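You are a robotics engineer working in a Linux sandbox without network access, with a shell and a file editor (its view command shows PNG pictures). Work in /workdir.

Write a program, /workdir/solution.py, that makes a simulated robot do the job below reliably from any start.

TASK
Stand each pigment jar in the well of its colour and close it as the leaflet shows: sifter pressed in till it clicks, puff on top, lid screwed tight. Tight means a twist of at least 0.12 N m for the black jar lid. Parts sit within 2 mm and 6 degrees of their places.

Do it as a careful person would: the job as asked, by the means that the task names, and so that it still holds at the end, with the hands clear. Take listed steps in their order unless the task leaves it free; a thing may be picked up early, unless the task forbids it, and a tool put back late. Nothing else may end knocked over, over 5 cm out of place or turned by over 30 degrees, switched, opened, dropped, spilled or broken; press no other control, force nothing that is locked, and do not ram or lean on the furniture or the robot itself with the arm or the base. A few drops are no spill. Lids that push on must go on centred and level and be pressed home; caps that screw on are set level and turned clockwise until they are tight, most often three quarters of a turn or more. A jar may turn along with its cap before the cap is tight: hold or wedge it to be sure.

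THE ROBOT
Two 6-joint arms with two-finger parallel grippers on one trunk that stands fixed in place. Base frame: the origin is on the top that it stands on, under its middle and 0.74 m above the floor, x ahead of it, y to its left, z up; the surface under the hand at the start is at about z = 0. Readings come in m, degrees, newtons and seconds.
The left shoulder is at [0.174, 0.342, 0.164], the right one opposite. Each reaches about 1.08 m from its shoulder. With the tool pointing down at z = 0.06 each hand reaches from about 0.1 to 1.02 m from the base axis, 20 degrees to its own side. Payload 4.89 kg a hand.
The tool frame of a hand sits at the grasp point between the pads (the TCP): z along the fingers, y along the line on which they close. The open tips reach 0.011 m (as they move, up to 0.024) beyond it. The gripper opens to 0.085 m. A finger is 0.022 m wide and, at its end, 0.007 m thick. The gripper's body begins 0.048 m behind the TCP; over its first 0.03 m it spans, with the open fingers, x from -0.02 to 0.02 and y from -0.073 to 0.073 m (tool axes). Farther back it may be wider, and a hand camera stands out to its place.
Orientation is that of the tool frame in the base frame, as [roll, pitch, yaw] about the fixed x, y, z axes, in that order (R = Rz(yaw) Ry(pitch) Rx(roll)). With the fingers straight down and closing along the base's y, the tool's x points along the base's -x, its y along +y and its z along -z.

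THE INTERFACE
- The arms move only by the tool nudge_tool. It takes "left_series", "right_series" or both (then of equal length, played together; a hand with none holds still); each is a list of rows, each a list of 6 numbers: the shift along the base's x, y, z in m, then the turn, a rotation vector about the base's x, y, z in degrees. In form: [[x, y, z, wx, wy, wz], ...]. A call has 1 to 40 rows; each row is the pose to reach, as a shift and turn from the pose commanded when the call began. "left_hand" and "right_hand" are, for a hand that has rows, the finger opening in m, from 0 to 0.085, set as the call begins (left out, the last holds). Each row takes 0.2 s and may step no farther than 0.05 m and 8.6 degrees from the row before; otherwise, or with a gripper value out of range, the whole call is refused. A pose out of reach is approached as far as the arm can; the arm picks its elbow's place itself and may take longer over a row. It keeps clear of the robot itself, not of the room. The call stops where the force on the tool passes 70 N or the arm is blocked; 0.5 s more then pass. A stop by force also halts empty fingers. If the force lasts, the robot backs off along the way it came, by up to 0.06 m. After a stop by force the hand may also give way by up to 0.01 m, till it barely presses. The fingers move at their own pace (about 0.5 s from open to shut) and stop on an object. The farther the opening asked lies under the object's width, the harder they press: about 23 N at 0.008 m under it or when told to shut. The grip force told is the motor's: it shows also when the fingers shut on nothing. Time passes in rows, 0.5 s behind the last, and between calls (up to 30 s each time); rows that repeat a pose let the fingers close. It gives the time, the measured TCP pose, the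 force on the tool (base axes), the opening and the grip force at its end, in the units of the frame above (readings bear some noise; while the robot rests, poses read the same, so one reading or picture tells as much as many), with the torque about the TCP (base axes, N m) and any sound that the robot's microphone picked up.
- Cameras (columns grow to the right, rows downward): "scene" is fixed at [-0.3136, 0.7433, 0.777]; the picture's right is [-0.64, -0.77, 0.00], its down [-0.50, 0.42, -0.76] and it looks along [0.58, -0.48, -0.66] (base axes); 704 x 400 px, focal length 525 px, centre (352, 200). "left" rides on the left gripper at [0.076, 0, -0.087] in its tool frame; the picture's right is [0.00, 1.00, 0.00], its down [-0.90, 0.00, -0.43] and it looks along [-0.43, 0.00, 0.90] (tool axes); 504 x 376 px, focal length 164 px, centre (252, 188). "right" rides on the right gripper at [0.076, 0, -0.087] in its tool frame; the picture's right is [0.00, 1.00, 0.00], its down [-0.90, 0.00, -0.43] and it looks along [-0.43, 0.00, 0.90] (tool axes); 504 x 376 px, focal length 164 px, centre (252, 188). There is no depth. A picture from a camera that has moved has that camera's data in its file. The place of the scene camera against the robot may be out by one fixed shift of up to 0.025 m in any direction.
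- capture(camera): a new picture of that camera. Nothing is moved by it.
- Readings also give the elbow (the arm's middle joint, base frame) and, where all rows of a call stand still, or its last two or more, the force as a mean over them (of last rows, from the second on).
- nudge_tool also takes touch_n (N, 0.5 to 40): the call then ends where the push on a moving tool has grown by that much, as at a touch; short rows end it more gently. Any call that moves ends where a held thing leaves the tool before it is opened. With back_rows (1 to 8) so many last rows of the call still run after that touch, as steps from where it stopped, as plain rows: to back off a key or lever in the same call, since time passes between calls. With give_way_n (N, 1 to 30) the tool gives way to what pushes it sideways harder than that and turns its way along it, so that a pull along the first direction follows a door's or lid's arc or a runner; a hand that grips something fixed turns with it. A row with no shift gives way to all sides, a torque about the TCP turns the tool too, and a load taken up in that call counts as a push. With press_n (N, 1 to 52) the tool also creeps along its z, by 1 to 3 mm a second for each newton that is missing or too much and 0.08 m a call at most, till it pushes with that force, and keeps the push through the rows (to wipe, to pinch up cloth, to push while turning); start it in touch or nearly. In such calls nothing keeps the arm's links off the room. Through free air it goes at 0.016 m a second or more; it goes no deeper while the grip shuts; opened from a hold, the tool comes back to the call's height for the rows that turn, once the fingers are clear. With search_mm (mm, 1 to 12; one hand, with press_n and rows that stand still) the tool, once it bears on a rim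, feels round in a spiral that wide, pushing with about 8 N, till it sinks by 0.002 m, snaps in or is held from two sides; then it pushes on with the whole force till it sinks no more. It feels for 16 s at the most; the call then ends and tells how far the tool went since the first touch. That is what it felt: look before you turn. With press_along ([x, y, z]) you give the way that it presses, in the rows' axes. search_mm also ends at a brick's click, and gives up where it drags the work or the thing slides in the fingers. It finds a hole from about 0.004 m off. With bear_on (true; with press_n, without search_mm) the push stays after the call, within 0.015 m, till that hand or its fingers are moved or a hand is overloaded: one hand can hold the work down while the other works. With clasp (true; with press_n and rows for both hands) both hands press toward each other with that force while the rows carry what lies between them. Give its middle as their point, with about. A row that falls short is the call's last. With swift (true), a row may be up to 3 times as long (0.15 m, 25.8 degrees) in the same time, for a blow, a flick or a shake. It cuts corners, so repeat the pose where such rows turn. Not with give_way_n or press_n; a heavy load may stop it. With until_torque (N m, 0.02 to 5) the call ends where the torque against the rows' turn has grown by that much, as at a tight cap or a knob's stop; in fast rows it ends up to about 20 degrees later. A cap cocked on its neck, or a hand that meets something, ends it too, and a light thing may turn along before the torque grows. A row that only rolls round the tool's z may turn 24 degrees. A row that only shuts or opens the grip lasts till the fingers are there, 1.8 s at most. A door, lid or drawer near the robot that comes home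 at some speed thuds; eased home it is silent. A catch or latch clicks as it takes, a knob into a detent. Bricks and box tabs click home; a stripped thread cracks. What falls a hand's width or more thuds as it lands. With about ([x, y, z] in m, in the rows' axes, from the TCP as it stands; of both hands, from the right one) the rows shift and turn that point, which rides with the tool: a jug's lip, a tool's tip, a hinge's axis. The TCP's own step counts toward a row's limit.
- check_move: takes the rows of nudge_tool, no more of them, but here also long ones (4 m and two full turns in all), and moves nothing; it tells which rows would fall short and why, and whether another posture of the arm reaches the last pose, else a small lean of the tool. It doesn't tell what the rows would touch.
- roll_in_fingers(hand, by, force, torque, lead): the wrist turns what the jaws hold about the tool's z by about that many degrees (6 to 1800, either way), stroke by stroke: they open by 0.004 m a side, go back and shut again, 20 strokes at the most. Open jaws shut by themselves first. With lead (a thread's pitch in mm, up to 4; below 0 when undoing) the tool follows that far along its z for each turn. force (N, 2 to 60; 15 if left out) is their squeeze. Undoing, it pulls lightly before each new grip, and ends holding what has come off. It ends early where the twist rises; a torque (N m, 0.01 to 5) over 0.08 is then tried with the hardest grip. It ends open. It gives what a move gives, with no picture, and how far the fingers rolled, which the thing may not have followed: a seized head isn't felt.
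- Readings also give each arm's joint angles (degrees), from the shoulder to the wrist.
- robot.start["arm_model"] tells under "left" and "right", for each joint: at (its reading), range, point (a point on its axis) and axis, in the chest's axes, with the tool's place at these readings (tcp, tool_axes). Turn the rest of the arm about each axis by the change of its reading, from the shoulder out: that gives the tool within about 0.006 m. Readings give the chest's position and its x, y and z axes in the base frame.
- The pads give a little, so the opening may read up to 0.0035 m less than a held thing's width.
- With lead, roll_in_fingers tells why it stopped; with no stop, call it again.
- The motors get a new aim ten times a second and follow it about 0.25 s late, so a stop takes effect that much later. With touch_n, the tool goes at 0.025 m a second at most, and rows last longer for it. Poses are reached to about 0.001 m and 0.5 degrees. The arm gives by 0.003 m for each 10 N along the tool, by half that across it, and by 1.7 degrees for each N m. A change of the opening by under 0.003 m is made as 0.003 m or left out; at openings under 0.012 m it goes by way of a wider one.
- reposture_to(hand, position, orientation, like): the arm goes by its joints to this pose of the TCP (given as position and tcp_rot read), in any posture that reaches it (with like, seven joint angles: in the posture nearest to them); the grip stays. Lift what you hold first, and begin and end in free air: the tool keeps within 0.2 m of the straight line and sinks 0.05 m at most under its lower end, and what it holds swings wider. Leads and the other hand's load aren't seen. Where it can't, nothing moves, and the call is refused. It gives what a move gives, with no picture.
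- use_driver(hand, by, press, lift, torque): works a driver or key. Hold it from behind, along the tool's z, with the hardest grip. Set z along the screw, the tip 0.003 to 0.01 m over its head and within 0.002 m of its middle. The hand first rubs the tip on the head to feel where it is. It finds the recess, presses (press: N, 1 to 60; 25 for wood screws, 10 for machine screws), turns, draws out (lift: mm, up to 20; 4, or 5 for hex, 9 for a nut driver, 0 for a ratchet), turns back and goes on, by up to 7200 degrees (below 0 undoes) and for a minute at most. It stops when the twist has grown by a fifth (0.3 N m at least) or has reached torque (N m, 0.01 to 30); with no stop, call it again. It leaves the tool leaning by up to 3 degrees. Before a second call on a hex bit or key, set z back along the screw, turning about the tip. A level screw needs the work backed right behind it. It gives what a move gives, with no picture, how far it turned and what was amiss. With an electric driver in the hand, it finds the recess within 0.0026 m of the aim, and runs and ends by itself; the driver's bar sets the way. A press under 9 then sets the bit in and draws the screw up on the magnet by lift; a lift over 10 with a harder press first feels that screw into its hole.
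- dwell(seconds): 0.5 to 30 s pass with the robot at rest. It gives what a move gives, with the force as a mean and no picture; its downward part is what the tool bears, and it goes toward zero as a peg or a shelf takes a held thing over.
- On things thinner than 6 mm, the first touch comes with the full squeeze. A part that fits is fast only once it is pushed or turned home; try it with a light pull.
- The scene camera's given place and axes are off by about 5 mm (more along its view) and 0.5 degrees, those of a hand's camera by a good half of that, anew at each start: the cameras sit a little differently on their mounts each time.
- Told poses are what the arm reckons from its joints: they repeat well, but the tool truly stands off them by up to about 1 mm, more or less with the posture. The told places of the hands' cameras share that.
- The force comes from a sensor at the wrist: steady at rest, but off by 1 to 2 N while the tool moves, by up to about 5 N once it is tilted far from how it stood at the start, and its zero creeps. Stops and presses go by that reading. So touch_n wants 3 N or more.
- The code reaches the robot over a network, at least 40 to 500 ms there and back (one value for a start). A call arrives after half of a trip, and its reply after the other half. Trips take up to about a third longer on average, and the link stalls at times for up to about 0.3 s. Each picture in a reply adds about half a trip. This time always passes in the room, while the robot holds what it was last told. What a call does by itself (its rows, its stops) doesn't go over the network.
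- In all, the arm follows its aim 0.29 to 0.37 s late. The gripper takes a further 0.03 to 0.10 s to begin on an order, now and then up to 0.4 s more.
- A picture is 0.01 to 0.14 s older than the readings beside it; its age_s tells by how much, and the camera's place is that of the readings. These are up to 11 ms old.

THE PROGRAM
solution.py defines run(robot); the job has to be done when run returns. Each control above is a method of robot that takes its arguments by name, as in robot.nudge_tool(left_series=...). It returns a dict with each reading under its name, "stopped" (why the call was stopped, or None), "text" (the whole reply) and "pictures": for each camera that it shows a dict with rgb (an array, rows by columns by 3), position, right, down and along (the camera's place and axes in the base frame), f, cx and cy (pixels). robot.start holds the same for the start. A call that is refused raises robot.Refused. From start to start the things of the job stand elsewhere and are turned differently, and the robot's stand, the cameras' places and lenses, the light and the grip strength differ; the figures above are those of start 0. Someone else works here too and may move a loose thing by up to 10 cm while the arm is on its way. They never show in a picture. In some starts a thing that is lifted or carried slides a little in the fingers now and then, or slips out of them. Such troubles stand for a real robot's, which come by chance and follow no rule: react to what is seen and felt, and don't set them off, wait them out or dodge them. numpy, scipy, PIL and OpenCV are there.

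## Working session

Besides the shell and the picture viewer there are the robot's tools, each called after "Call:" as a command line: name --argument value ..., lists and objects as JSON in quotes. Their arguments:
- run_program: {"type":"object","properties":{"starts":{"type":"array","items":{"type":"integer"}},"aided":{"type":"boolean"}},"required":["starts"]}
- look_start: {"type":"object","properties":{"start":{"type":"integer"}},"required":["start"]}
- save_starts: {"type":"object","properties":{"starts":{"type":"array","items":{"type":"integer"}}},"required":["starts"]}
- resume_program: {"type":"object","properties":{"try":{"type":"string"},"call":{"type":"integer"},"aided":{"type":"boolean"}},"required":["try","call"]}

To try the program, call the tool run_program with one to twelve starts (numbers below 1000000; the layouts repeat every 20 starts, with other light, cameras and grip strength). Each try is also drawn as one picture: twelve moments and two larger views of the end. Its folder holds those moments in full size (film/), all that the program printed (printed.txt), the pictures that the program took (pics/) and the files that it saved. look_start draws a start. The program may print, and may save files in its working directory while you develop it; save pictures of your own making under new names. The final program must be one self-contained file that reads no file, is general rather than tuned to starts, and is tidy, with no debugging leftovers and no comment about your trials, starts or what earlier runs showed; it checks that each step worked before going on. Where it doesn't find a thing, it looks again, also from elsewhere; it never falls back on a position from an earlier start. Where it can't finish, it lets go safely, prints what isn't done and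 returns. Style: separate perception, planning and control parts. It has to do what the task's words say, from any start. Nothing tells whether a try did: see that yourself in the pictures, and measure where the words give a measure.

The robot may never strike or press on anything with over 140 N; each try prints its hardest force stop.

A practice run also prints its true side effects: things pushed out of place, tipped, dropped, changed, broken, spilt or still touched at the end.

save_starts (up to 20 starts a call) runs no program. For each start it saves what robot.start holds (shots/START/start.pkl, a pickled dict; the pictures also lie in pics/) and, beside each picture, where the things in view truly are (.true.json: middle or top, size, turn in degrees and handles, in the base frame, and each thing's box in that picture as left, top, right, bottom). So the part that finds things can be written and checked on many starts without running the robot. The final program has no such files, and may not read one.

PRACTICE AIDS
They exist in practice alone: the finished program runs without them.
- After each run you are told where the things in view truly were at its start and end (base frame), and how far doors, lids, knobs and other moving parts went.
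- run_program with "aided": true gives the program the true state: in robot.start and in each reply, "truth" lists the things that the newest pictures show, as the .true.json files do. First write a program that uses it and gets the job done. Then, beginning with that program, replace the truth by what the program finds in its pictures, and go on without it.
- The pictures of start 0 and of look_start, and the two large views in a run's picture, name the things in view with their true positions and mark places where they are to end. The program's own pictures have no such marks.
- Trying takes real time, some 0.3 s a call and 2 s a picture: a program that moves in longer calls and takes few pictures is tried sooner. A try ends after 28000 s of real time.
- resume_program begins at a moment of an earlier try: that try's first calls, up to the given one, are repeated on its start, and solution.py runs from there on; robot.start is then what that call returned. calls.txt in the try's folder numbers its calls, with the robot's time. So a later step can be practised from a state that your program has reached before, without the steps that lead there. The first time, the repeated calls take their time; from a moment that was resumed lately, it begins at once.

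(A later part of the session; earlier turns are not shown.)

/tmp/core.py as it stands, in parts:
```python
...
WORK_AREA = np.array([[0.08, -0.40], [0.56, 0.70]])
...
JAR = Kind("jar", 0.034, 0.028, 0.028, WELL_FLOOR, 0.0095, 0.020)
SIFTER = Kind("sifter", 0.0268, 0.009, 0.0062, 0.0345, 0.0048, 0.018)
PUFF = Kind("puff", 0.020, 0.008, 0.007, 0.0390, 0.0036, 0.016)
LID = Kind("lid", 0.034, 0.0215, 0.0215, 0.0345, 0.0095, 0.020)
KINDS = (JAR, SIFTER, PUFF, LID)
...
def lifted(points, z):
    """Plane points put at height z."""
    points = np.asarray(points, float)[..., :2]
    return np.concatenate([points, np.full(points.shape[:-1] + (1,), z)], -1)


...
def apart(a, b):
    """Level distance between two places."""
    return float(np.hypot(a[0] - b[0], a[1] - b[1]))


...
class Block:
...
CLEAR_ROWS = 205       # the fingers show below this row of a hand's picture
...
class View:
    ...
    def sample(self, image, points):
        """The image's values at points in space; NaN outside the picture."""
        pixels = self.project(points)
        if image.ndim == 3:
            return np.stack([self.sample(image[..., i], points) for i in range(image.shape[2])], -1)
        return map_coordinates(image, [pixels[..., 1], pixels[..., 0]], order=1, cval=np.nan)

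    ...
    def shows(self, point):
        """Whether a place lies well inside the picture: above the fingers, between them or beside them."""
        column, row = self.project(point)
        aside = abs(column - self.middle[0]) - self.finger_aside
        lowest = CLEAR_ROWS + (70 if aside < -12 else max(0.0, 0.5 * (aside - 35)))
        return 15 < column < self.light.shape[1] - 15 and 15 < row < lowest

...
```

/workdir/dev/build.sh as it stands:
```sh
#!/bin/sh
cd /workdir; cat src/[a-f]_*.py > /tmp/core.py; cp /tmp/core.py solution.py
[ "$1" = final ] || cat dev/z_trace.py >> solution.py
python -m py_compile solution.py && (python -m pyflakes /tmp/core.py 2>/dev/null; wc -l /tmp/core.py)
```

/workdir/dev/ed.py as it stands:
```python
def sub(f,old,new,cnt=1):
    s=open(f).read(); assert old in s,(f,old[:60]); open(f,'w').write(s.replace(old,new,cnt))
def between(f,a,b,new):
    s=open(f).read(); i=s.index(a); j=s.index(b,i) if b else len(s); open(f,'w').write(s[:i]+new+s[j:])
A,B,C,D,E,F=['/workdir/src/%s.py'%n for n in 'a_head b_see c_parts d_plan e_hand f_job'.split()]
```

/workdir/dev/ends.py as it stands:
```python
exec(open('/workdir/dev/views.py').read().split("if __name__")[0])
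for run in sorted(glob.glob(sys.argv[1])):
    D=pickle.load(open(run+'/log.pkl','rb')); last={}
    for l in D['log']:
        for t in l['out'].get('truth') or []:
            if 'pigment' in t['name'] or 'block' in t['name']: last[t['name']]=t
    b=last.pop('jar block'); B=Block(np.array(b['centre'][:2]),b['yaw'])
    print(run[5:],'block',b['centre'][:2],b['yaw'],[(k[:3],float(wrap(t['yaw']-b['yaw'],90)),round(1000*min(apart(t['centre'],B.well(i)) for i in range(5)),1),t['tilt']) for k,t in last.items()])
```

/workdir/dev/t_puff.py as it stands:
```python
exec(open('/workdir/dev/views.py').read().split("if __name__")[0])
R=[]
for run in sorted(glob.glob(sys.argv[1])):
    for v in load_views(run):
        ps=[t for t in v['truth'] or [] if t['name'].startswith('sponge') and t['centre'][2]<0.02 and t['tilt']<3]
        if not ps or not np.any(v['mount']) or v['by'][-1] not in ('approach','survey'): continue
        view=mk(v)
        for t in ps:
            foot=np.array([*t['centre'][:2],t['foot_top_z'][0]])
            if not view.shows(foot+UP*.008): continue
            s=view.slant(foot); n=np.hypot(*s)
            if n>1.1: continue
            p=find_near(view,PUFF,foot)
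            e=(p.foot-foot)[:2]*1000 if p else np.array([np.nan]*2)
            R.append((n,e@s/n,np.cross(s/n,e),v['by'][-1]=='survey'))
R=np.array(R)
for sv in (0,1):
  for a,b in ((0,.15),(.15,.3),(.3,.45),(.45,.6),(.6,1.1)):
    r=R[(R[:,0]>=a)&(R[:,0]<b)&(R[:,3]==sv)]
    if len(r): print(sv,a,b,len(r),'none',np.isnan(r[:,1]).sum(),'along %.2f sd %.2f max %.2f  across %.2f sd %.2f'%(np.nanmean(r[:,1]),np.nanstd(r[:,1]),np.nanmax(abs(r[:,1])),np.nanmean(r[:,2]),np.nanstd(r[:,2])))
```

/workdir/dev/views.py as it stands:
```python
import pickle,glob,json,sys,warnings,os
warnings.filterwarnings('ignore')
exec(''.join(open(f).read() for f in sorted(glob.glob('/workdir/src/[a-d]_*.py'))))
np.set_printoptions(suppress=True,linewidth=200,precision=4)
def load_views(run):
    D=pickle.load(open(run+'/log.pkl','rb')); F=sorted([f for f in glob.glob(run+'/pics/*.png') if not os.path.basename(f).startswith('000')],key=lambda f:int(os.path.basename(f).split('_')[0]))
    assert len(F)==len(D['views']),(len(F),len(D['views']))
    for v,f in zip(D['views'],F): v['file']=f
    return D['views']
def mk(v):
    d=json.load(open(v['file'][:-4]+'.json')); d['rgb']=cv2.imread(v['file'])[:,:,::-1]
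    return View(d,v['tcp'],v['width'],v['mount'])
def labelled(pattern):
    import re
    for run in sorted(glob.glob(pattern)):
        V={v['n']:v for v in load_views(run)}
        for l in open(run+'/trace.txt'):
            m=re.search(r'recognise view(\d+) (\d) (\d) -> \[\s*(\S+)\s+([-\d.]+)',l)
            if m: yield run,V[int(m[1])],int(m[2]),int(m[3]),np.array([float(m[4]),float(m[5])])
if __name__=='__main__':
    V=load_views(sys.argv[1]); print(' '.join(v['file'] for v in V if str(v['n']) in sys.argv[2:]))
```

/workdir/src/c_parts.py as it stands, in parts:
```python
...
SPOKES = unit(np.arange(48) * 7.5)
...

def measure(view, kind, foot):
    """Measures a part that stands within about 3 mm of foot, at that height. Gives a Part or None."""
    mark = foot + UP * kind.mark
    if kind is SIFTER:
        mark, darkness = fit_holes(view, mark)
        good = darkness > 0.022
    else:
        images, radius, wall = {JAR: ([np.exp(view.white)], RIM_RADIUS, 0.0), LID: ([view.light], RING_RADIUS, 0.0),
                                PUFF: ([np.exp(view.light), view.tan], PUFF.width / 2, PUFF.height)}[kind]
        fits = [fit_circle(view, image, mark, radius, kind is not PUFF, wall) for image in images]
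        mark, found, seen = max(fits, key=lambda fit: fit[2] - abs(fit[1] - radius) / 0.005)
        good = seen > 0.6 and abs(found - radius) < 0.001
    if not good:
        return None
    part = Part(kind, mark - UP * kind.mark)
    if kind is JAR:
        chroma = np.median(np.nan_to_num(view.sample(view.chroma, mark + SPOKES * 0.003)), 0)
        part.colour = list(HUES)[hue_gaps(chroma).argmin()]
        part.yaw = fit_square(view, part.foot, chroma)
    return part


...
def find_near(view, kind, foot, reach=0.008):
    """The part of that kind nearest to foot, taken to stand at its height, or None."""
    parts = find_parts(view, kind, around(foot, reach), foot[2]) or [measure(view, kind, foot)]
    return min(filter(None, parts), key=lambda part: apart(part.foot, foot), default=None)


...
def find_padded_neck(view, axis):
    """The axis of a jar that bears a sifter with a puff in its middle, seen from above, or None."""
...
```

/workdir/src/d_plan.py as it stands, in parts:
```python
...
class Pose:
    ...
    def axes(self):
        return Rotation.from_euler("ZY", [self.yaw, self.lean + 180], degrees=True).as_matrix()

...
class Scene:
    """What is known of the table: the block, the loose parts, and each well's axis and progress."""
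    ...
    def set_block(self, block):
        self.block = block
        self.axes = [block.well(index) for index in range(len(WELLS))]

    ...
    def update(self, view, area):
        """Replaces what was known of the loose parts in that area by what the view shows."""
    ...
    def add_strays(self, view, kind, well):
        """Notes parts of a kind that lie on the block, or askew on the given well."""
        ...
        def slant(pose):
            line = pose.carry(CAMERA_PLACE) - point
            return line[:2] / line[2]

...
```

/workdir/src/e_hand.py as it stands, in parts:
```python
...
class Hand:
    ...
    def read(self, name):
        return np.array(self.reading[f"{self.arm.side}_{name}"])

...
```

```bash
cd /workdir && python - <<'EOF'
exec(open('/workdir/dev/ed.py').read())
sub(C,"def measure(view, kind, foot):",'''def has_colour_of(view, kind, mark):
    """Whether the middle of a part's top is as light and as coloured as that kind's."""
    middle = mark + np.r_[SPOKES[::3] * 0.003, SPOKES[1::3] * 0.006]
    light, warm, vivid = (np.median(view.sample(image, middle)) for image in (view.light, view.warm, view.vivid))
    dark = light < np.median(view.light[:CLEAR_ROWS]) - 0.75
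    return {JAR: vivid > 0.3, SIFTER: not dark and vivid < 0.28 and warm < 0.14,
            PUFF: not dark and vivid < 0.55 and warm > 0.12, LID: dark and vivid < 0.55}[kind]


def measure(view, kind, foot):''')
sub(C,"    if not good:\n","    if not (good and has_colour_of(view, kind, mark)):\n")
EOF
cat > /tmp/d.py <<'EOF'
exec(open('/workdir/dev/views.py').read().split("if __name__")[0])
import collections
K={0:JAR,1:SIFTER,2:PUFF,3:PUFF,4:LID}; n=collections.Counter(); bad=[]; conf=collections.Counter()
for run,v,well,stage,ax in labelled(sys.argv[1]):
    view=mk(v); n[stage]+=1
    for s,(k,z) in {1:(JAR,JAR.seat),2:(SIFTER,SIFTER.seat),5:(LID,LID.seat)}.items(): conf[stage,s]+=bool(find_near(view,k,lifted(ax,z)))
    conf[stage,4]+=find_padded_neck(view,ax) is not None
    t=[t for t in v['truth'] or [] if t['name'].startswith('jar block')]
    if not t or stage not in K: continue
    sc=Scene(); sc.set_block(Block(np.array(t[0]['centre'][:2]),t[0]['yaw'])); sc.axes[well]=ax
    sc.add_strays(view,K[stage],well)
    for p in sc.loose: bad.append((run[5:],v['n'],stage,p.kind.name,p.foot.round(3).tolist(),round(apart(p.foot,ax),3)))
for st in sorted(n): print(st,n[st],[conf[st,s] for s in (1,2,4,5)])
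print(len(bad)); [print(b) for b in bad[:12]]
EOF
cp /tmp/d.py dev/t_conf.py; python dev/t_conf.py 'runs/014_start*'
cat > dev/t_survey.py <<'EOF'
exec(open('/workdir/dev/views.py').read().split("if __name__")[0])
import collections,time
NM={'jar':'pigment','sifter':'sifter','puff':'sponge','lid':'lid'}; c=collections.Counter(); t0=time.time(); k=0
for run in sorted(glob.glob(sys.argv[1])):
    V=load_views(run); b=None
    for v in V:
        for t in v['truth'] or []:
            if t['name'].startswith('jar block'): b=Block(np.array(t['centre'][:2]),t['yaw'])
        if v['by'][-1]!='survey' or (run.endswith('014_start7') and v['n']>352): continue
        view=mk(v); sc=Scene(); sc.set_block(b); sc.update(view,WORK_AREA); k+=1
        for kind in KINDS:
            T=[t for t in v['truth'] if NM[kind.name] in t['name'] and t['foot_top_z'][0]<0.0095 and ('lid' in t['name'])==(kind is LID)]
            for t in T:
                p=np.array(t['centre'])
                if view.shows(p) and np.hypot(*view.slant(p))<0.8:
                    ok=any(q.kind is kind and apart(q.foot,p)<.004 for q in sc.loose); c[kind.name,ok]+=1
                    if not ok: print('miss',run[5:],v['n'],t['name'],t['centre'],round(np.hypot(*view.slant(p)),2))
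            for q in sc.loose:
                if q.kind is kind and len(v['truth'])<17 and not any(apart(q.foot,t['centre'])<.005 for t in T): print('false',run[5:],v['n'],kind.name,q.foot)
print(c,(time.time()-t0)/k)
EOF
python dev/t_survey.py 'runs/014_start*'
```

```text
0 38 [0, 0, 0, 0]
1 79 [79, 0, 4, 0]
2 78 [0, 78, 0, 0]
3 39 [0, 39, 0, 0]
4 79 [0, 0, 79, 0]
5 39 [0, 0, 0, 39]
6 39 [0, 0, 0, 39]
0
false 014_start1 31 lid [ 0.2668 -0.1881  0.004 ]
false 014_start1 31 lid [ 0.3227 -0.0724  0.004 ]
false 014_start1 31 lid [ 0.3268 -0.1472  0.004 ]
false 014_start1 59 sifter [0.4417 0.4439 0.004 ]
false 014_start10 31 lid [ 0.2622 -0.1873  0.004 ]
false 014_start10 31 lid [ 0.3114 -0.0687  0.004 ]
false 014_start10 31 lid [ 0.3197 -0.1435  0.004 ]
false 014_start10 59 sifter [0.4611 0.5061 0.004 ]
false 014_start10 59 sifter [0.4649 0.4313 0.004 ]
false 014_start10 84 sifter [0.4613 0.5065 0.004 ]
false 014_start10 84 sifter [0.4649 0.4317 0.004 ]
false 014_start10 130 sifter [0.4609 0.5061 0.004 ]
false 014_start10 130 sifter [0.4647 0.4313 0.004 ]
false 014_start14 31 lid [ 0.212  -0.2805  0.004 ]
false 014_start14 31 lid [ 0.2758 -0.2462  0.004 ]
false 014_start14 31 lid [ 0.2798 -0.1715  0.004 ]
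false 014_start14 59 sifter [0.3899 0.3161 0.004 ]
false 014_start14 59 sifter [0.3913 0.3909 0.004 ]
false 014_start14 243 sifter [0.3175 0.2813 0.004 ]
false 014_start14 450 lid [ 0.212  -0.2804  0.004 ]
false 014_start14 450 lid [ 0.2759 -0.2463  0.004 ]
false 014_start14 450 lid [ 0.2798 -0.1714  0.004 ]
false 014_start2 31 lid [ 0.2483 -0.2388  0.004 ]
false 014_start2 31 lid [ 0.3115 -0.2032  0.004 ]
false 014_start2 31 lid [ 0.3139 -0.1284  0.004 ]
false 014_start2 59 sifter [0.4637 0.4511 0.004 ]
false 014_start2 59 sifter [0.4651 0.3765 0.004 ]
false 014_start2 84 sifter [0.4637 0.4511 0.004 ]
false 014_start2 131 sifter [0.4639 0.4511 0.004 ]
false 014_start2 131 sifter [0.4655 0.3763 0.004 ]
false 014_start3 31 lid [ 0.2744 -0.1782  0.004 ]
false 014_start3 31 lid [ 0.3318 -0.0632  0.004 ]
false 014_start3 31 lid [ 0.3349 -0.1382  0.004 ]
false 014_start3 59 sifter [0.4383 0.4159 0.004 ]
false 014_start3 59 sifter [0.4481 0.4901 0.004 ]
false 014_start4 31 lid [ 0.2651 -0.1751  0.004 ]
false 014_start4 31 lid [ 0.3269 -0.1376  0.004 ]
false 014_start4 31 lid [ 0.3269 -0.0626  0.004 ]
false 014_start6 31 lid [ 0.2693 -0.2331  0.004 ]
false 014_start6 31 lid [ 0.3301 -0.1196  0.004 ]
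false 014_start6 31 lid [ 0.331  -0.1949  0.004 ]
false 014_start6 59 sifter [0.4367 0.4667 0.004 ]
false 014_start6 59 sifter [0.4423 0.3921 0.004 ]
false 014_start6 84 sifter [0.4371 0.4669 0.004 ]
false 014_start6 84 sifter [0.4427 0.3921 0.004 ]
false 014_start6 131 sifter [0.4369 0.4671 0.004 ]
false 014_start6 131 sifter [0.4427 0.3921 0.004 ]
false 014_start7 31 lid [ 0.2507 -0.1926  0.004 ]
false 014_start7 31 lid [ 0.3068 -0.077   0.004 ]
false 014_start7 31 lid [ 0.3108 -0.1519  0.004 ]
false 014_start7 59 sifter [0.4491 0.5009 0.004 ]
false 014_start7 149 sifter [0.4493 0.5007 0.004 ]
false 014_start7 149 sifter [0.4511 0.4259 0.004 ]
false 014_start7 310 sifter [0.4495 0.5007 0.004 ]
false 014_start7 313 sifter [0.4489 0.5001 0.004 ]
false 014_start7 313 lid [ 0.3078 -0.077   0.004 ]
false 014_start7 313 lid [ 0.3116 -0.1523  0.004 ]
false 014_start7 316 sifter [0.4493 0.5007 0.004 ]
false 014_start7 322 lid [ 0.2517 -0.1926  0.004 ]
false 014_start7 322 lid [ 0.3078 -0.0768  0.004 ]
false 014_start7 322 lid [ 0.3118 -0.152   0.004 ]
false 014_start7 328 lid [ 0.2514 -0.1924  0.004 ]
false 014_start7 328 lid [ 0.3076 -0.0768  0.004 ]
false 014_start7 328 lid [ 0.3114 -0.1518  0.004 ]
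false 014_start7 334 lid [ 0.2508 -0.1923  0.004 ]
false 014_start7 334 lid [ 0.3069 -0.0768  0.004 ]
false 014_start7 334 lid [ 0.3108 -0.1517  0.004 ]
false 014_start7 337 lid [ 0.3075 -0.0771  0.004 ]
false 014_start7 337 lid [ 0.3114 -0.1521  0.004 ]
miss 014_start7 340 sponge puff [0.437, -0.07, 0.012] 0.73
false 014_start7 340 lid [ 0.2511 -0.1929  0.004 ]
false 014_start7 340 lid [ 0.3073 -0.0773  0.004 ]
false 014_start7 340 lid [ 0.3111 -0.1522  0.004 ]
false 014_start7 343 lid [ 0.2509 -0.1925  0.004 ]
false 014_start7 343 lid [ 0.307 -0.077  0.004]
false 014_start7 343 lid [ 0.3108 -0.1519  0.004 ]
false 014_start7 346 lid [ 0.2513 -0.1927  0.004 ]
false 014_start7 346 lid [ 0.3072 -0.0771  0.004 ]
false 014_start7 346 lid [ 0.3111 -0.1518  0.004 ]
Counter({('jar', True): 63, ('puff', True): 59, ('sifter', True): 53, ('lid', True): 29, ('puff', False): 1}) 2.159875578996612
```

```bash
cd /workdir && dev/build.sh
```

```text
1290 /tmp/core.py
```

Call:
run_program --starts '[5,8,9,11,12,13,15,16,17,18,19,27]' --aided true

```text
start 5: the program ran to its end; ended at 1246 s after 708 calls; force stops 0; side effects: none; picture: runs/015_start5/film.png
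truly, at the start (base frame, m): jar block middle [0.263, 0.167, 0.01], turned -1.0 degrees; red pigment jar middle [0.314, 0.523, 0.018], turned -91.0 degrees; sponge puff middle [0.387, -0.039, 0.012], turned -92.0 degrees; yellow pigment jar middle [0.253, 0.561, 0.018], turned -91.0 degrees; sponge puff middle [0.384, -0.114, 0.012], turned -92.0 degrees; teal pigment jar middle [0.313, 0.448, 0.018], turned -91.0 degrees; sponge puff middle [0.381, -0.189, 0.012], turned -92.0 degrees; purple pigment jar middle [0.251, 0.411, 0.018], turned -91.0 degrees; sponge puff middle [0.447, -0.079, 0.012], turned -92.0 degrees; pink pigment jar middle [0.252, 0.486, 0.018], turned -91.0 degrees; sponge puff middle [0.444, -0.154, 0.012], turned -92.0 degrees; white sifter middle [0.383, 0.56, 0.009], turned -91.0 degrees; black jar lid middle [0.257, -0.034, 0.015], turned -92.0 degrees; white sifter middle [0.382, 0.485, 0.009], turned -91.0 degrees; black jar lid middle [0.254, -0.109, 0.015], turned -92.0 degrees; white sifter middle [0.381, 0.41, 0.009], turned -91.0 degrees
truly, at the end (base frame, m): jar block middle [0.263, 0.167, 0.01], turned -1.0 degrees; red pigment jar middle [0.202, 0.199, 0.024], turned 177.0 degrees; yellow pigment jar middle [0.264, 0.198, 0.024], turned 177.0 degrees; teal pigment jar middle [0.326, 0.197, 0.024], turned -93.0 degrees; purple pigment jar middle [0.232, 0.136, 0.024], turned -93.0 degrees; pink pigment jar middle [0.294, 0.136, 0.024], turned -93.0 degrees; black jar lid middle [0.202, 0.199, 0.039], turned -80.0 degrees; black jar lid middle [0.326, 0.197, 0.039], turned -49.0 degrees; black jar lid middle [0.294, 0.136, 0.039], turned -64.0 degrees; black jar lid middle [0.264, 0.198, 0.039], turned -64.0 degrees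; black jar lid middle [0.232, 0.136, 0.039], turned -65.0 degrees; right pigment jar tray middle [0.346, -0.112, 0.007], turned -92.0 degrees
All five jars stand in their wells, closed tight.
calls 708 pics 115 robot s 1246 cpu 48 setbacks 0

start 8: the program ran to its end; ended at 1415 s after 736 calls; force stops 0; side effects: none; picture: runs/015_start8/film.png
truly, at the start (base frame, m): jar block middle [0.392, 0.159, 0.01], turned 168.0 degrees; red pigment jar middle [0.319, 0.493, 0.018], turned -91.0 degrees; sponge puff middle [0.375, -0.032, 0.012], turned -88.0 degrees; yellow pigment jar middle [0.258, 0.531, 0.018], turned -91.0 degrees; sponge puff middle [0.378, -0.107, 0.012], turned -88.0 degrees; teal pigment jar middle [0.319, 0.418, 0.018], turned -91.0 degrees; sponge puff middle [0.38, -0.182, 0.012], turned -88.0 degrees; purple pigment jar middle [0.256, 0.381, 0.018], turned -91.0 degrees; sponge puff middle [0.439, -0.068, 0.012], turned -88.0 degrees; pink pigment jar middle [0.257, 0.456, 0.018], turned -91.0 degrees; sponge puff middle [0.441, -0.143, 0.012], turned -88.0 degrees; white sifter middle [0.388, 0.529, 0.009], turned -91.0 degrees; black jar lid middle [0.246, -0.037, 0.015], turned -88.0 degrees; white sifter middle [0.387, 0.454, 0.009], turned -91.0 degrees; black jar lid middle [0.248, -0.112, 0.015], turned -88.0 degrees; white sifter middle [0.386, 0.379, 0.009], turned -91.0 degrees
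truly, at the end (base frame, m): jar block middle [0.392, 0.159, 0.01], turned 168.0 degrees; red pigment jar middle [0.446, 0.116, 0.024], turned 166.0 degrees; yellow pigment jar middle [0.386, 0.129, 0.024], turned 166.0 degrees; teal pigment jar middle [0.325, 0.142, 0.024], turned -104.0 degrees; sponge puff middle [0.369, 0.195, 0.043], turned -59.0 degrees; purple pigment jar middle [0.429, 0.183, 0.024], turned -104.0 degrees; pink pigment jar middle [0.368, 0.196, 0.024], turned -104.0 degrees; white sifter middle [0.368, 0.196, 0.038], turned -153.0 degrees; black jar lid middle [0.368, 0.196, 0.039], turned -90.0 degrees; black jar lid middle [0.386, 0.129, 0.039], turned -60.0 degrees; black jar lid middle [0.429, 0.183, 0.039], turned -45.0 degrees; black jar lid middle [0.446, 0.116, 0.039], turned -76.0 degrees; black jar lid middle [0.325, 0.142, 0.039], turned -60.0 degrees; folded peach t-shirt middle [0.355, 1.048, 0.031], turned -89.0 degrees; right pigment jar tray middle [0.34, -0.109, 0.007], turned -88.0 degrees
All five jars stand in their wells, closed tight.
calls 736 pics 119 robot s 1415 cpu 60 setbacks 1

start 9: the program ran to its end; ended at 1284 s after 743 calls; force stops 0; side effects: none; picture: runs/015_start9/film.png
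truly, at the start (base frame, m): jar block middle [0.307, 0.196, 0.01], turned -23.0 degrees; red pigment jar middle [0.314, 0.5, 0.018], turned -93.0 degrees; sponge puff middle [0.394, -0.047, 0.012], turned -95.0 degrees; yellow pigment jar middle [0.255, 0.541, 0.018], turned -93.0 degrees; sponge puff middle [0.388, -0.122, 0.012], turned -95.0 degrees; teal pigment jar middle [0.31, 0.425, 0.018], turned -93.0 degrees; sponge puff middle [0.382, -0.197, 0.012], turned -95.0 degrees; purple pigment jar middle [0.246, 0.391, 0.018], turned -93.0 degrees; sponge puff middle [0.453, -0.089, 0.012], turned -95.0 degrees; pink pigment jar middle [0.25, 0.466, 0.018], turned -93.0 degrees; sponge puff middle [0.447, -0.164, 0.012], turned -95.0 degrees; white sifter middle [0.384, 0.533, 0.009], turned -93.0 degrees; black jar lid middle [0.265, -0.037, 0.015], turned -95.0 degrees; white sifter middle [0.38, 0.458, 0.009], turned -93.0 degrees; black jar lid middle [0.259, -0.111, 0.015], turned -95.0 degrees; white sifter middle [0.375, 0.383, 0.009], turned -93.0 degrees
truly, at the end (base frame, m): jar block middle [0.307, 0.196, 0.01], turned -23.0 degrees; red pigment jar middle [0.262, 0.249, 0.024], turned 155.0 degrees; yellow pigment jar middle [0.319, 0.225, 0.024], turned 155.0 degrees; teal pigment jar middle [0.376, 0.2, 0.024], turned -115.0 degrees; purple pigment jar middle [0.266, 0.18, 0.024], turned -115.0 degrees; pink pigment jar middle [0.323, 0.155, 0.024], turned -115.0 degrees; black jar lid middle [0.262, 0.249, 0.039], turned -63.0 degrees; black jar lid middle [0.376, 0.2, 0.039], turned -52.0 degrees; black jar lid middle [0.323, 0.155, 0.039], turned -66.0 degrees; black jar lid middle [0.319, 0.225, 0.039], turned -66.0 degrees; black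 jar lid middle [0.266, 0.18, 0.039], turned -66.0 degrees; right pigment jar tray middle [0.35, -0.119, 0.007], turned -95.0 degrees
All five jars stand in their wells, closed tight.
calls 743 pics 124 robot s 1284 cpu 70 setbacks 2

start 11: the program ran to its end; ended at 1356 s after 725 calls; force stops 0; side effects: none; picture: runs/015_start11/film.png
truly, at the start (base frame, m): jar block middle [0.327, 0.182, 0.01], turned 119.0 degrees; red pigment jar middle [0.313, 0.502, 0.018], turned -94.0 degrees; sponge puff middle [0.38, -0.027, 0.012], turned -90.0 degrees; yellow pigment jar middle [0.254, 0.544, 0.018], turned -94.0 degrees; sponge puff middle [0.379, -0.102, 0.012], turned -90.0 degrees; teal pigment jar middle [0.308, 0.427, 0.018], turned -94.0 degrees; sponge puff middle [0.379, -0.177, 0.012], turned -90.0 degrees; purple pigment jar middle [0.243, 0.394, 0.018], turned -94.0 degrees; sponge puff middle [0.442, -0.065, 0.012], turned -90.0 degrees; pink pigment jar middle [0.249, 0.469, 0.018], turned -94.0 degrees; sponge puff middle [0.441, -0.14, 0.012], turned -90.0 degrees; white sifter middle [0.383, 0.534, 0.009], turned -94.0 degrees; black jar lid middle [0.25, -0.026, 0.015], turned -90.0 degrees; white sifter middle [0.378, 0.46, 0.009], turned -94.0 degrees; black jar lid middle [0.249, -0.101, 0.015], turned -90.0 degrees; white sifter middle [0.373, 0.385, 0.009], turned -94.0 degrees
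truly, at the end (base frame, m): jar block middle [0.327, 0.182, 0.01], turned 118.0 degrees; red pigment jar middle [0.329, 0.113, 0.024], turned 116.0 degrees; yellow pigment jar middle [0.3, 0.167, 0.024], turned 116.0 degrees; teal pigment jar middle [0.27, 0.222, 0.024], turned -64.0 degrees; purple pigment jar middle [0.369, 0.169, 0.024], turned -154.0 degrees; pink pigment jar middle [0.34, 0.224, 0.024], turned -63.0 degrees; black jar lid middle [0.329, 0.113, 0.039], turned -77.0 degrees; black jar lid middle [0.27, 0.222, 0.039], turned -48.0 degrees; black jar lid middle [0.34, 0.224, 0.039], turned -47.0 degrees; black jar lid middle [0.3, 0.167, 0.039], turned -78.0 degrees; black jar lid middle [0.369, 0.169, 0.039], turned -48.0 degrees; folded peach t-shirt middle [0.355, 1.048, 0.031], turned -89.0 degrees; folded peach t-shirt middle [0.358, 1.052, 0.01], turned -91.0 degrees; right pigment jar tray middle [0.341, -0.102, 0.007], turned -90.0 degrees
All five jars stand in their wells, closed tight.
calls 725 pics 119 robot s 1356 cpu 52 setbacks 2

start 12: the program ran to its end; ended at 1555 s after 714 calls; force stops 0; side effects: none; picture: runs/015_start12/film.png
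truly, at the start (base frame, m): jar block middle [0.367, 0.171, 0.01], turned 38.0 degrees; red pigment jar middle [0.322, 0.525, 0.018], turned -96.0 degrees; sponge puff middle [0.382, -0.044, 0.012], turned -85.0 degrees; yellow pigment jar middle [0.264, 0.569, 0.018], turned -96.0 degrees; sponge puff middle [0.389, -0.119, 0.012], turned -85.0 degrees; teal pigment jar middle [0.313, 0.451, 0.018], turned -96.0 degrees; sponge puff middle [0.396, -0.194, 0.012], turned -85.0 degrees; purple pigment jar middle [0.248, 0.42, 0.018], turned -96.0 degrees; sponge puff middle [0.447, -0.076, 0.012], turned -85.0 degrees; pink pigment jar middle [0.256, 0.495, 0.018], turned -96.0 degrees; sponge puff middle [0.454, -0.151, 0.012], turned -85.0 degrees; white sifter middle [0.393, 0.555, 0.009], turned -96.0 degrees; black jar lid middle [0.253, -0.056, 0.015], turned -85.0 degrees; white sifter middle [0.385, 0.481, 0.009], turned -96.0 degrees; black jar lid middle [0.259, -0.131, 0.015], turned -85.0 degrees; white sifter middle [0.377, 0.406, 0.009], turned -96.0 degrees
truly, at the end (base frame, m): jar block middle [0.367, 0.171, 0.01], turned 37.0 degrees; red pigment jar middle [0.299, 0.158, 0.024], turned 125.0 degrees; yellow pigment jar middle [0.348, 0.195, 0.024], turned 125.0 degrees; teal pigment jar middle [0.398, 0.233, 0.024], turned -145.0 degrees; purple pigment jar middle [0.362, 0.127, 0.024], turned -144.0 degrees; pink pigment jar middle [0.411, 0.165, 0.024], turned -145.0 degrees; black jar lid middle [0.299, 0.158, 0.039], turned -57.0 degrees; black jar lid middle [0.398, 0.233, 0.039], turned -42.0 degrees; black jar lid middle [0.411, 0.165, 0.039], turned -42.0 degrees; black jar lid middle [0.348, 0.195, 0.039], turned -57.0 degrees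; black jar lid middle [0.362, 0.127, 0.039], turned -57.0 degrees; right pigment jar tray middle [0.351, -0.122, 0.007], turned -85.0 degrees
All five jars stand in their wells, closed tight.
calls 714 pics 115 robot s 1555 cpu 41 setbacks 0

start 13: the program ran to its end; ended at 1794 s after 944 calls; force stops 0; side effects: none; picture: runs/015_start13/film.png
truly, at the start (base frame, m): jar block middle [0.384, 0.186, 0.01], turned 142.0 degrees; red pigment jar middle [0.339, 0.503, 0.018], turned -91.0 degrees; sponge puff middle [0.384, -0.026, 0.012], turned -93.0 degrees; yellow pigment jar middle [0.278, 0.541, 0.018], turned -91.0 degrees; sponge puff middle [0.381, -0.101, 0.012], turned -93.0 degrees; teal pigment jar middle [0.338, 0.428, 0.018], turned -91.0 degrees; sponge puff middle [0.378, -0.176, 0.012], turned -93.0 degrees; purple pigment jar middle [0.276, 0.391, 0.018], turned -91.0 degrees; sponge puff middle [0.445, -0.066, 0.012], turned -93.0 degrees; pink pigment jar middle [0.277, 0.466, 0.018], turned -91.0 degrees; sponge puff middle [0.441, -0.141, 0.012], turned -93.0 degrees; white sifter middle [0.408, 0.54, 0.009], turned -91.0 degrees; black jar lid middle [0.255, -0.02, 0.015], turned -93.0 degrees; white sifter middle [0.407, 0.465, 0.009], turned -91.0 degrees; black jar lid middle [0.251, -0.095, 0.015], turned -93.0 degrees; white sifter middle [0.406, 0.39, 0.009], turned -91.0 degrees
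truly, at the end (base frame, m): jar block middle [0.384, 0.186, 0.01], turned 142.0 degrees; red pigment jar middle [0.414, 0.123, 0.024], turned -130.0 degrees; yellow pigment jar middle [0.365, 0.161, 0.024], turned 140.0 degrees; teal pigment jar middle [0.316, 0.199, 0.024], turned -130.0 degrees; purple pigment jar middle [0.427, 0.191, 0.024], turned -130.0 degrees; pink pigment jar middle [0.378, 0.229, 0.024], turned -129.0 degrees; black jar lid middle [0.365, 0.161, 0.039], turned -65.0 degrees; black jar lid middle [0.316, 0.199, 0.039], turned -50.0 degrees; black jar lid middle [0.378, 0.229, 0.039], turned -49.0 degrees; black jar lid middle [0.414, 0.123, 0.039], turned -80.0 degrees; black jar lid middle [0.427, 0.191, 0.039], turned -49.0 degrees; right pigment jar tray middle [0.343, -0.099, 0.007], turned -93.0 degrees
All five jars stand in their wells, closed tight.
calls 944 pics 156 robot s 1794 cpu 83 setbacks 11

start 15: the program ran to its end; ended at 1316 s after 709 calls; force stops 0; side effects: none; picture: runs/015_start15/film.png
truly, at the start (base frame, m): jar block middle [0.312, 0.18, 0.01], turned -10.0 degrees; red pigment jar middle [0.327, 0.498, 0.018], turned -90.0 degrees; sponge puff middle [0.373, -0.026, 0.012], turned -87.0 degrees; yellow pigment jar middle [0.265, 0.535, 0.018], turned -90.0 degrees; sponge puff middle [0.377, -0.1, 0.012], turned -87.0 degrees; teal pigment jar middle [0.327, 0.423, 0.018], turned -90.0 degrees; sponge puff middle [0.381, -0.175, 0.012], turned -87.0 degrees; purple pigment jar middle [0.265, 0.385, 0.018], turned -90.0 degrees; sponge puff middle [0.437, -0.06, 0.012], turned -87.0 degrees; pink pigment jar middle [0.265, 0.46, 0.018], turned -90.0 degrees; sponge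 puff middle [0.441, -0.135, 0.012], turned -87.0 degrees; white sifter middle [0.395, 0.535, 0.009], turned -90.0 degrees; black jar lid middle [0.243, -0.032, 0.015], turned -87.0 degrees; white sifter middle [0.395, 0.46, 0.009], turned -90.0 degrees; black jar lid middle [0.247, -0.107, 0.015], turned -87.0 degrees; white sifter middle [0.395, 0.385, 0.009], turned -90.0 degrees
truly, at the end (base frame, m): jar block middle [0.312, 0.18, 0.01], turned -10.0 degrees; red pigment jar middle [0.256, 0.221, 0.024], turned -102.0 degrees; yellow pigment jar middle [0.317, 0.21, 0.024], turned -102.0 degrees; teal pigment jar middle [0.379, 0.2, 0.024], turned -102.0 degrees; purple pigment jar middle [0.276, 0.155, 0.024], turned -102.0 degrees; pink pigment jar middle [0.338, 0.144, 0.024], turned -102.0 degrees; black jar lid middle [0.256, 0.221, 0.039], turned -54.0 degrees; black jar lid middle [0.379, 0.2, 0.039], turned -44.0 degrees; black jar lid middle [0.338, 0.144, 0.039], turned -59.0 degrees; black jar lid middle [0.317, 0.21, 0.039], turned -59.0 degrees; black jar lid middle [0.276, 0.155, 0.039], turned -60.0 degrees; right pigment jar tray middle [0.339, -0.102, 0.007], turned -87.0 degrees
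All five jars stand in their wells, closed tight.
calls 709 pics 116 robot s 1316 cpu 57 setbacks 0

start 16: the program ran to its end; ended at 1332 s after 708 calls; force stops 0; side effects: none; picture: runs/015_start16/film.png
truly, at the start (base frame, m): jar block middle [0.285, 0.191, 0.01], turned 62.0 degrees; red pigment jar middle [0.336, 0.515, 0.018], turned -90.0 degrees; sponge puff middle [0.388, -0.033, 0.012], turned -96.0 degrees; yellow pigment jar middle [0.274, 0.552, 0.018], turned -90.0 degrees; sponge puff middle [0.38, -0.108, 0.012], turned -96.0 degrees; teal pigment jar middle [0.336, 0.44, 0.018], turned -90.0 degrees; sponge puff middle [0.371, -0.182, 0.012], turned -96.0 degrees; purple pigment jar middle [0.274, 0.402, 0.018], turned -90.0 degrees; sponge puff middle [0.446, -0.077, 0.012], turned -96.0 degrees; pink pigment jar middle [0.274, 0.477, 0.018], turned -90.0 degrees; sponge puff middle [0.437, -0.152, 0.012], turned -96.0 degrees; white sifter middle [0.404, 0.552, 0.009], turned -90.0 degrees; black jar lid middle [0.259, -0.018, 0.015], turned -96.0 degrees; white sifter middle [0.404, 0.477, 0.009], turned -90.0 degrees; black jar lid middle [0.251, -0.093, 0.015], turned -96.0 degrees; white sifter middle [0.404, 0.402, 0.009], turned -90.0 degrees
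truly, at the end (base frame, m): jar block middle [0.285, 0.192, 0.01], turned 62.0 degrees; red pigment jar middle [0.229, 0.151, 0.024], turned 150.0 degrees; yellow pigment jar middle [0.258, 0.206, 0.024], turned 150.0 degrees; teal pigment jar middle [0.287, 0.261, 0.024], turned -120.0 degrees; purple pigment jar middle [0.298, 0.15, 0.024], turned -120.0 degrees; pink pigment jar middle [0.327, 0.204, 0.024], turned -120.0 degrees; black jar lid middle [0.229, 0.151, 0.039], turned -84.0 degrees; black jar lid middle [0.287, 0.261, 0.039], turned -38.0 degrees; black jar lid middle [0.327, 0.204, 0.039], turned -54.0 degrees; black jar lid middle [0.258, 0.206, 0.039], turned -68.0 degrees; black jar lid middle [0.298, 0.15, 0.039], turned -69.0 degrees; right pigment jar tray middle [0.342, -0.103, 0.007], turned -96.0 degrees
All five jars stand in their wells, closed tight.
calls 708 pics 114 robot s 1332 cpu 49 setbacks 0

start 17: the program ran to its end; ended at 1342 s after 748 calls; force stops 0; side effects: none; picture: runs/015_start17/film.png
truly, at the start (base frame, m): jar block middle [0.288, 0.168, 0.01], turned -39.0 degrees; red pigment jar middle [0.32, 0.514, 0.018], turned -90.0 degrees; sponge puff middle [0.398, -0.036, 0.012], turned -90.0 degrees; yellow pigment jar middle [0.258, 0.552, 0.018], turned -90.0 degrees; sponge puff middle [0.398, -0.111, 0.012], turned -90.0 degrees; teal pigment jar middle [0.32, 0.439, 0.018], turned -90.0 degrees; sponge puff middle [0.398, -0.186, 0.012], turned -90.0 degrees; purple pigment jar middle [0.258, 0.402, 0.018], turned -90.0 degrees; sponge puff middle [0.46, -0.074, 0.012], turned -90.0 degrees; pink pigment jar middle [0.258, 0.477, 0.018], turned -90.0 degrees; sponge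 puff middle [0.46, -0.149, 0.012], turned -90.0 degrees; white sifter middle [0.388, 0.552, 0.009], turned -90.0 degrees; black jar lid middle [0.268, -0.036, 0.015], turned -90.0 degrees; white sifter middle [0.388, 0.477, 0.009], turned -90.0 degrees; black jar lid middle [0.268, -0.111, 0.015], turned -90.0 degrees; white sifter middle [0.388, 0.402, 0.009], turned -90.0 degrees
truly, at the end (base frame, m): jar block middle [0.288, 0.169, 0.01], turned -39.0 degrees; red pigment jar middle [0.26, 0.232, 0.024], turned 139.0 degrees; yellow pigment jar middle [0.308, 0.193, 0.024], turned 139.0 degrees; teal pigment jar middle [0.356, 0.153, 0.024], turned -131.0 degrees; purple pigment jar middle [0.245, 0.164, 0.024], turned -131.0 degrees; pink pigment jar middle [0.292, 0.125, 0.024], turned -131.0 degrees; black jar lid middle [0.26, 0.232, 0.039], turned -62.0 degrees; black jar lid middle [0.356, 0.153, 0.039], turned -47.0 degrees; black jar lid middle [0.292, 0.125, 0.039], turned -62.0 degrees; black jar lid middle [0.308, 0.193, 0.039], turned -62.0 degrees; black jar lid middle [0.245, 0.164, 0.039], turned -77.0 degrees; right pigment jar tray middle [0.36, -0.111, 0.007], turned -90.0 degrees
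All five jars stand in their wells, closed tight.
calls 748 pics 121 robot s 1342 cpu 63 setbacks 2

start 18: the program ran to its end; ended at 1346 s after 791 calls; force stops 0; side effects: none; picture: runs/015_start18/film.png
truly, at the start (base frame, m): jar block middle [0.258, 0.189, 0.01], turned 162.0 degrees; red pigment jar middle [0.31, 0.494, 0.018], turned -92.0 degrees; sponge puff middle [0.402, -0.049, 0.012], turned -89.0 degrees; yellow pigment jar middle [0.25, 0.533, 0.018], turned -92.0 degrees; sponge puff middle [0.403, -0.124, 0.012], turned -89.0 degrees; teal pigment jar middle [0.308, 0.419, 0.018], turned -92.0 degrees; sponge puff middle [0.403, -0.199, 0.012], turned -89.0 degrees; purple pigment jar middle [0.245, 0.383, 0.018], turned -92.0 degrees; sponge puff middle [0.464, -0.086, 0.012], turned -89.0 degrees; pink pigment jar middle [0.247, 0.458, 0.018], turned -92.0 degrees; sponge puff middle [0.465, -0.161, 0.012], turned -89.0 degrees; white sifter middle [0.38, 0.529, 0.009], turned -92.0 degrees; black jar lid middle [0.272, -0.05, 0.015], turned -89.0 degrees; white sifter middle [0.377, 0.454, 0.009], turned -92.0 degrees; black jar lid middle [0.273, -0.125, 0.015], turned -89.0 degrees; white sifter middle [0.375, 0.379, 0.009], turned -92.0 degrees
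truly, at the end (base frame, m): jar block middle [0.258, 0.189, 0.01], turned 162.0 degrees; red pigment jar middle [0.307, 0.14, 0.024], turned 160.0 degrees; yellow pigment jar middle [0.249, 0.159, 0.024], turned -110.0 degrees; teal pigment jar middle [0.19, 0.178, 0.024], turned -110.0 degrees; purple pigment jar middle [0.297, 0.209, 0.024], turned -110.0 degrees; pink pigment jar middle [0.238, 0.228, 0.024], turned -110.0 degrees; black jar lid middle [0.307, 0.14, 0.039], turned -76.0 degrees; black jar lid middle [0.19, 0.178, 0.039], turned -62.0 degrees; black jar lid middle [0.238, 0.228, 0.039], turned -46.0 degrees; black jar lid middle [0.249, 0.159, 0.039], turned -67.0 degrees; black jar lid middle [0.297, 0.209, 0.039], turned -46.0 degrees; right pigment jar tray middle [0.365, -0.124, 0.007], turned -89.0 degrees
All five jars stand in their wells, closed tight.
calls 791 pics 115 robot s 1346 cpu 54 setbacks 0

start 19: the program ran to its end; ended at 1585 s after 793 calls; force stops 0; side effects: none; picture: runs/015_start19/film.png
truly, at the start (base frame, m): jar block middle [0.288, 0.1, 0.01], turned -159.0 degrees; red pigment jar middle [0.314, 0.399, 0.018], turned -87.0 degrees; sponge puff middle [0.384, -0.126, 0.012], turned -94.0 degrees; yellow pigment jar middle [0.25, 0.433, 0.018], turned -87.0 degrees; sponge puff middle [0.379, -0.2, 0.012], turned -94.0 degrees; teal pigment jar middle [0.318, 0.324, 0.018], turned -87.0 degrees; sponge puff middle [0.373, -0.275, 0.012], turned -94.0 degrees; purple pigment jar middle [0.258, 0.284, 0.018], turned -87.0 degrees; sponge puff middle [0.443, -0.167, 0.012], turned -94.0 degrees; pink pigment jar middle [0.254, 0.359, 0.018], turned -87.0 degrees; sponge puff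 middle [0.438, -0.242, 0.012], turned -94.0 degrees; white sifter middle [0.38, 0.44, 0.009], turned -87.0 degrees; black jar lid middle [0.255, -0.116, 0.015], turned -94.0 degrees; white sifter middle [0.384, 0.365, 0.009], turned -87.0 degrees; black jar lid middle [0.249, -0.191, 0.015], turned -94.0 degrees; white sifter middle [0.387, 0.29, 0.009], turned -87.0 degrees
truly, at the end (base frame, m): jar block middle [0.321, 0.054, 0.01], turned -154.0 degrees; red pigment jar middle [0.39, 0.053, 0.024], turned -156.0 degrees; sponge puff middle [0.391, 0.052, 0.043], turned -84.0 degrees; yellow pigment jar middle [0.335, 0.026, 0.024], turned -156.0 degrees; sponge puff middle [0.279, -0.001, 0.043], turned -98.0 degrees; teal pigment jar middle [0.279, 0.0, 0.024], turned -156.0 degrees; purple pigment jar middle [0.336, 0.096, 0.024], turned -156.0 degrees; sponge puff middle [0.335, 0.026, 0.043], turned -38.0 degrees; pink pigment jar middle [0.28, 0.069, 0.024], turned -156.0 degrees; white sifter middle [0.28, 0.069, 0.038], turned -164.0 degrees; black jar lid middle [0.39, 0.053, 0.039], turned -79.0 degrees; white sifter middle [0.336, 0.096, 0.038], turned -119.0 degrees; black jar lid middle [0.279, 0.0, 0.039], turned -76.0 degrees; white sifter middle [0.39, 0.053, 0.038], turned -119.0 degrees; black jar lid middle [0.28, 0.069, 0.039], turned -52.0 degrees; white sifter middle [0.335, 0.026, 0.038], turned -134.0 degrees
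All five jars stand in their wells, closed tight.
calls 793 pics 135 robot s 1585 cpu 82 setbacks 2

start 27: the program ran to its end; ended at 1333 s after 719 calls; force stops 0; side effects: none; picture: runs/015_start27/film.png
truly, at the start (base frame, m): jar block middle [0.265, 0.177, 0.01], turned 106.0 degrees; red pigment jar middle [0.319, 0.498, 0.018], turned -89.0 degrees; sponge puff middle [0.374, -0.036, 0.012], turned -87.0 degrees; yellow pigment jar middle [0.257, 0.534, 0.018], turned -89.0 degrees; sponge puff middle [0.377, -0.111, 0.012], turned -87.0 degrees; teal pigment jar middle [0.321, 0.423, 0.018], turned -89.0 degrees; sponge puff middle [0.381, -0.186, 0.012], turned -87.0 degrees; purple pigment jar middle [0.26, 0.384, 0.018], turned -89.0 degrees; sponge puff middle [0.437, -0.07, 0.012], turned -87.0 degrees; pink pigment jar middle [0.258, 0.459, 0.018], turned -89.0 degrees; sponge puff middle [0.441, -0.145, 0.012], turned -87.0 degrees; white sifter middle [0.387, 0.537, 0.009], turned -89.0 degrees; black jar lid middle [0.244, -0.042, 0.015], turned -87.0 degrees; white sifter middle [0.388, 0.462, 0.009], turned -89.0 degrees; black jar lid middle [0.248, -0.117, 0.015], turned -87.0 degrees; white sifter middle [0.39, 0.387, 0.009], turned -89.0 degrees
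truly, at the end (base frame, m): jar block middle [0.265, 0.177, 0.01], turned 106.0 degrees; red pigment jar middle [0.252, 0.109, 0.024], turned 104.0 degrees; yellow pigment jar middle [0.235, 0.168, 0.024], turned 104.0 degrees; teal pigment jar middle [0.218, 0.228, 0.024], turned -76.0 degrees; purple pigment jar middle [0.303, 0.155, 0.024], turned -76.0 degrees; pink pigment jar middle [0.286, 0.215, 0.024], turned -76.0 degrees; black jar lid middle [0.252, 0.109, 0.039], turned -59.0 degrees; black jar lid middle [0.218, 0.228, 0.039], turned -44.0 degrees; black jar lid middle [0.286, 0.215, 0.039], turned -44.0 degrees; black jar lid middle [0.235, 0.168, 0.039], turned -75.0 degrees; black jar lid middle [0.303, 0.155, 0.039], turned -59.0 degrees; folded peach t-shirt middle [0.355, 1.048, 0.031], turned -89.0 degrees; folded peach t-shirt middle [0.358, 1.052, 0.01], turned -91.0 degrees; right pigment jar tray middle [0.34, -0.113, 0.007], turned -87.0 degrees
All five jars stand in their wells, closed tight.
calls 719 pics 118 robot s 1332 cpu 56 setbacks 0
```

```bash
cd /workdir; cp -r src /tmp/src_015; mkdir -p keep; cp -r src keep/src_015; grep "SETBACK\|TEXT.*left the tool\|thud\|crack" runs/015*/trace.txt | sed 's/runs.015_//; s/.trace.txt//' | cut -c1-140; grep -c CHECK runs/015*/trace.txt | sed 's/runs.015_//; s/.trace.txt//' | tr '\n' ' '
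```

```text
start11:  86  161.2 !! SETBACK in approach the jar was moved
start11: 296  514.6 !! SETBACK in approach the sifter was moved
start13:  75  150.2 !! SETBACK in set_down the jar did not go into its place
start13: 171  328.8 !! SETBACK in set_down the jar did not go into its place
start13: 420  747.1    TEXT stopped in row 7 (left hand): the held thing left the tool; the commanded pose is now the measured one
start13: 420  747.1 !! SETBACK in set_down the part slipped out of the fingers
start13: 442  783.3 !! SETBACK in bring the well does not look as it should
start13: 466  829.4 !! SETBACK in bring the well does not look as it should
start13: 481  857.7 !! SETBACK in approach the puff was moved
start13: 495  882.7    TEXT stopped in row 10 (left hand): the held thing left the tool; the commanded pose is now the measured one
start13: 495  882.7 !! SETBACK in bring the part slipped out of the fingers
start13: 510  907.6 !! SETBACK in approach the puff was moved
start13: 525  933.2 !! SETBACK in bring the well does not look as it should
start13: 593 1069.6 !! SETBACK in take the fingers met something beside the puff
start13: 604 1086.5 !! SETBACK in take the fingers met something beside the puff
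start17: 118  216.9 !! SETBACK in set_down the jar did not go into its place
start17: 314  532.7 !! SETBACK in approach the sifter was moved
start19: 144  290.5 !! SETBACK in set_down the jar did not go into its place
start19: 172  347.8 !! SETBACK in set_down the jar did not go into its place
start8: 117  230.4 !! SETBACK in set_down the jar did not go into its place
start9:  86  154.4 !! SETBACK in approach the jar was moved
start9: 107  192.0 !! SETBACK in set_down the jar did not go into its place
start11:0 start12:2 start13:0 start15:0 start16:0 start17:2 start18:2 start19:0 start27:0 start5:2 start8:0 start9:0 
```

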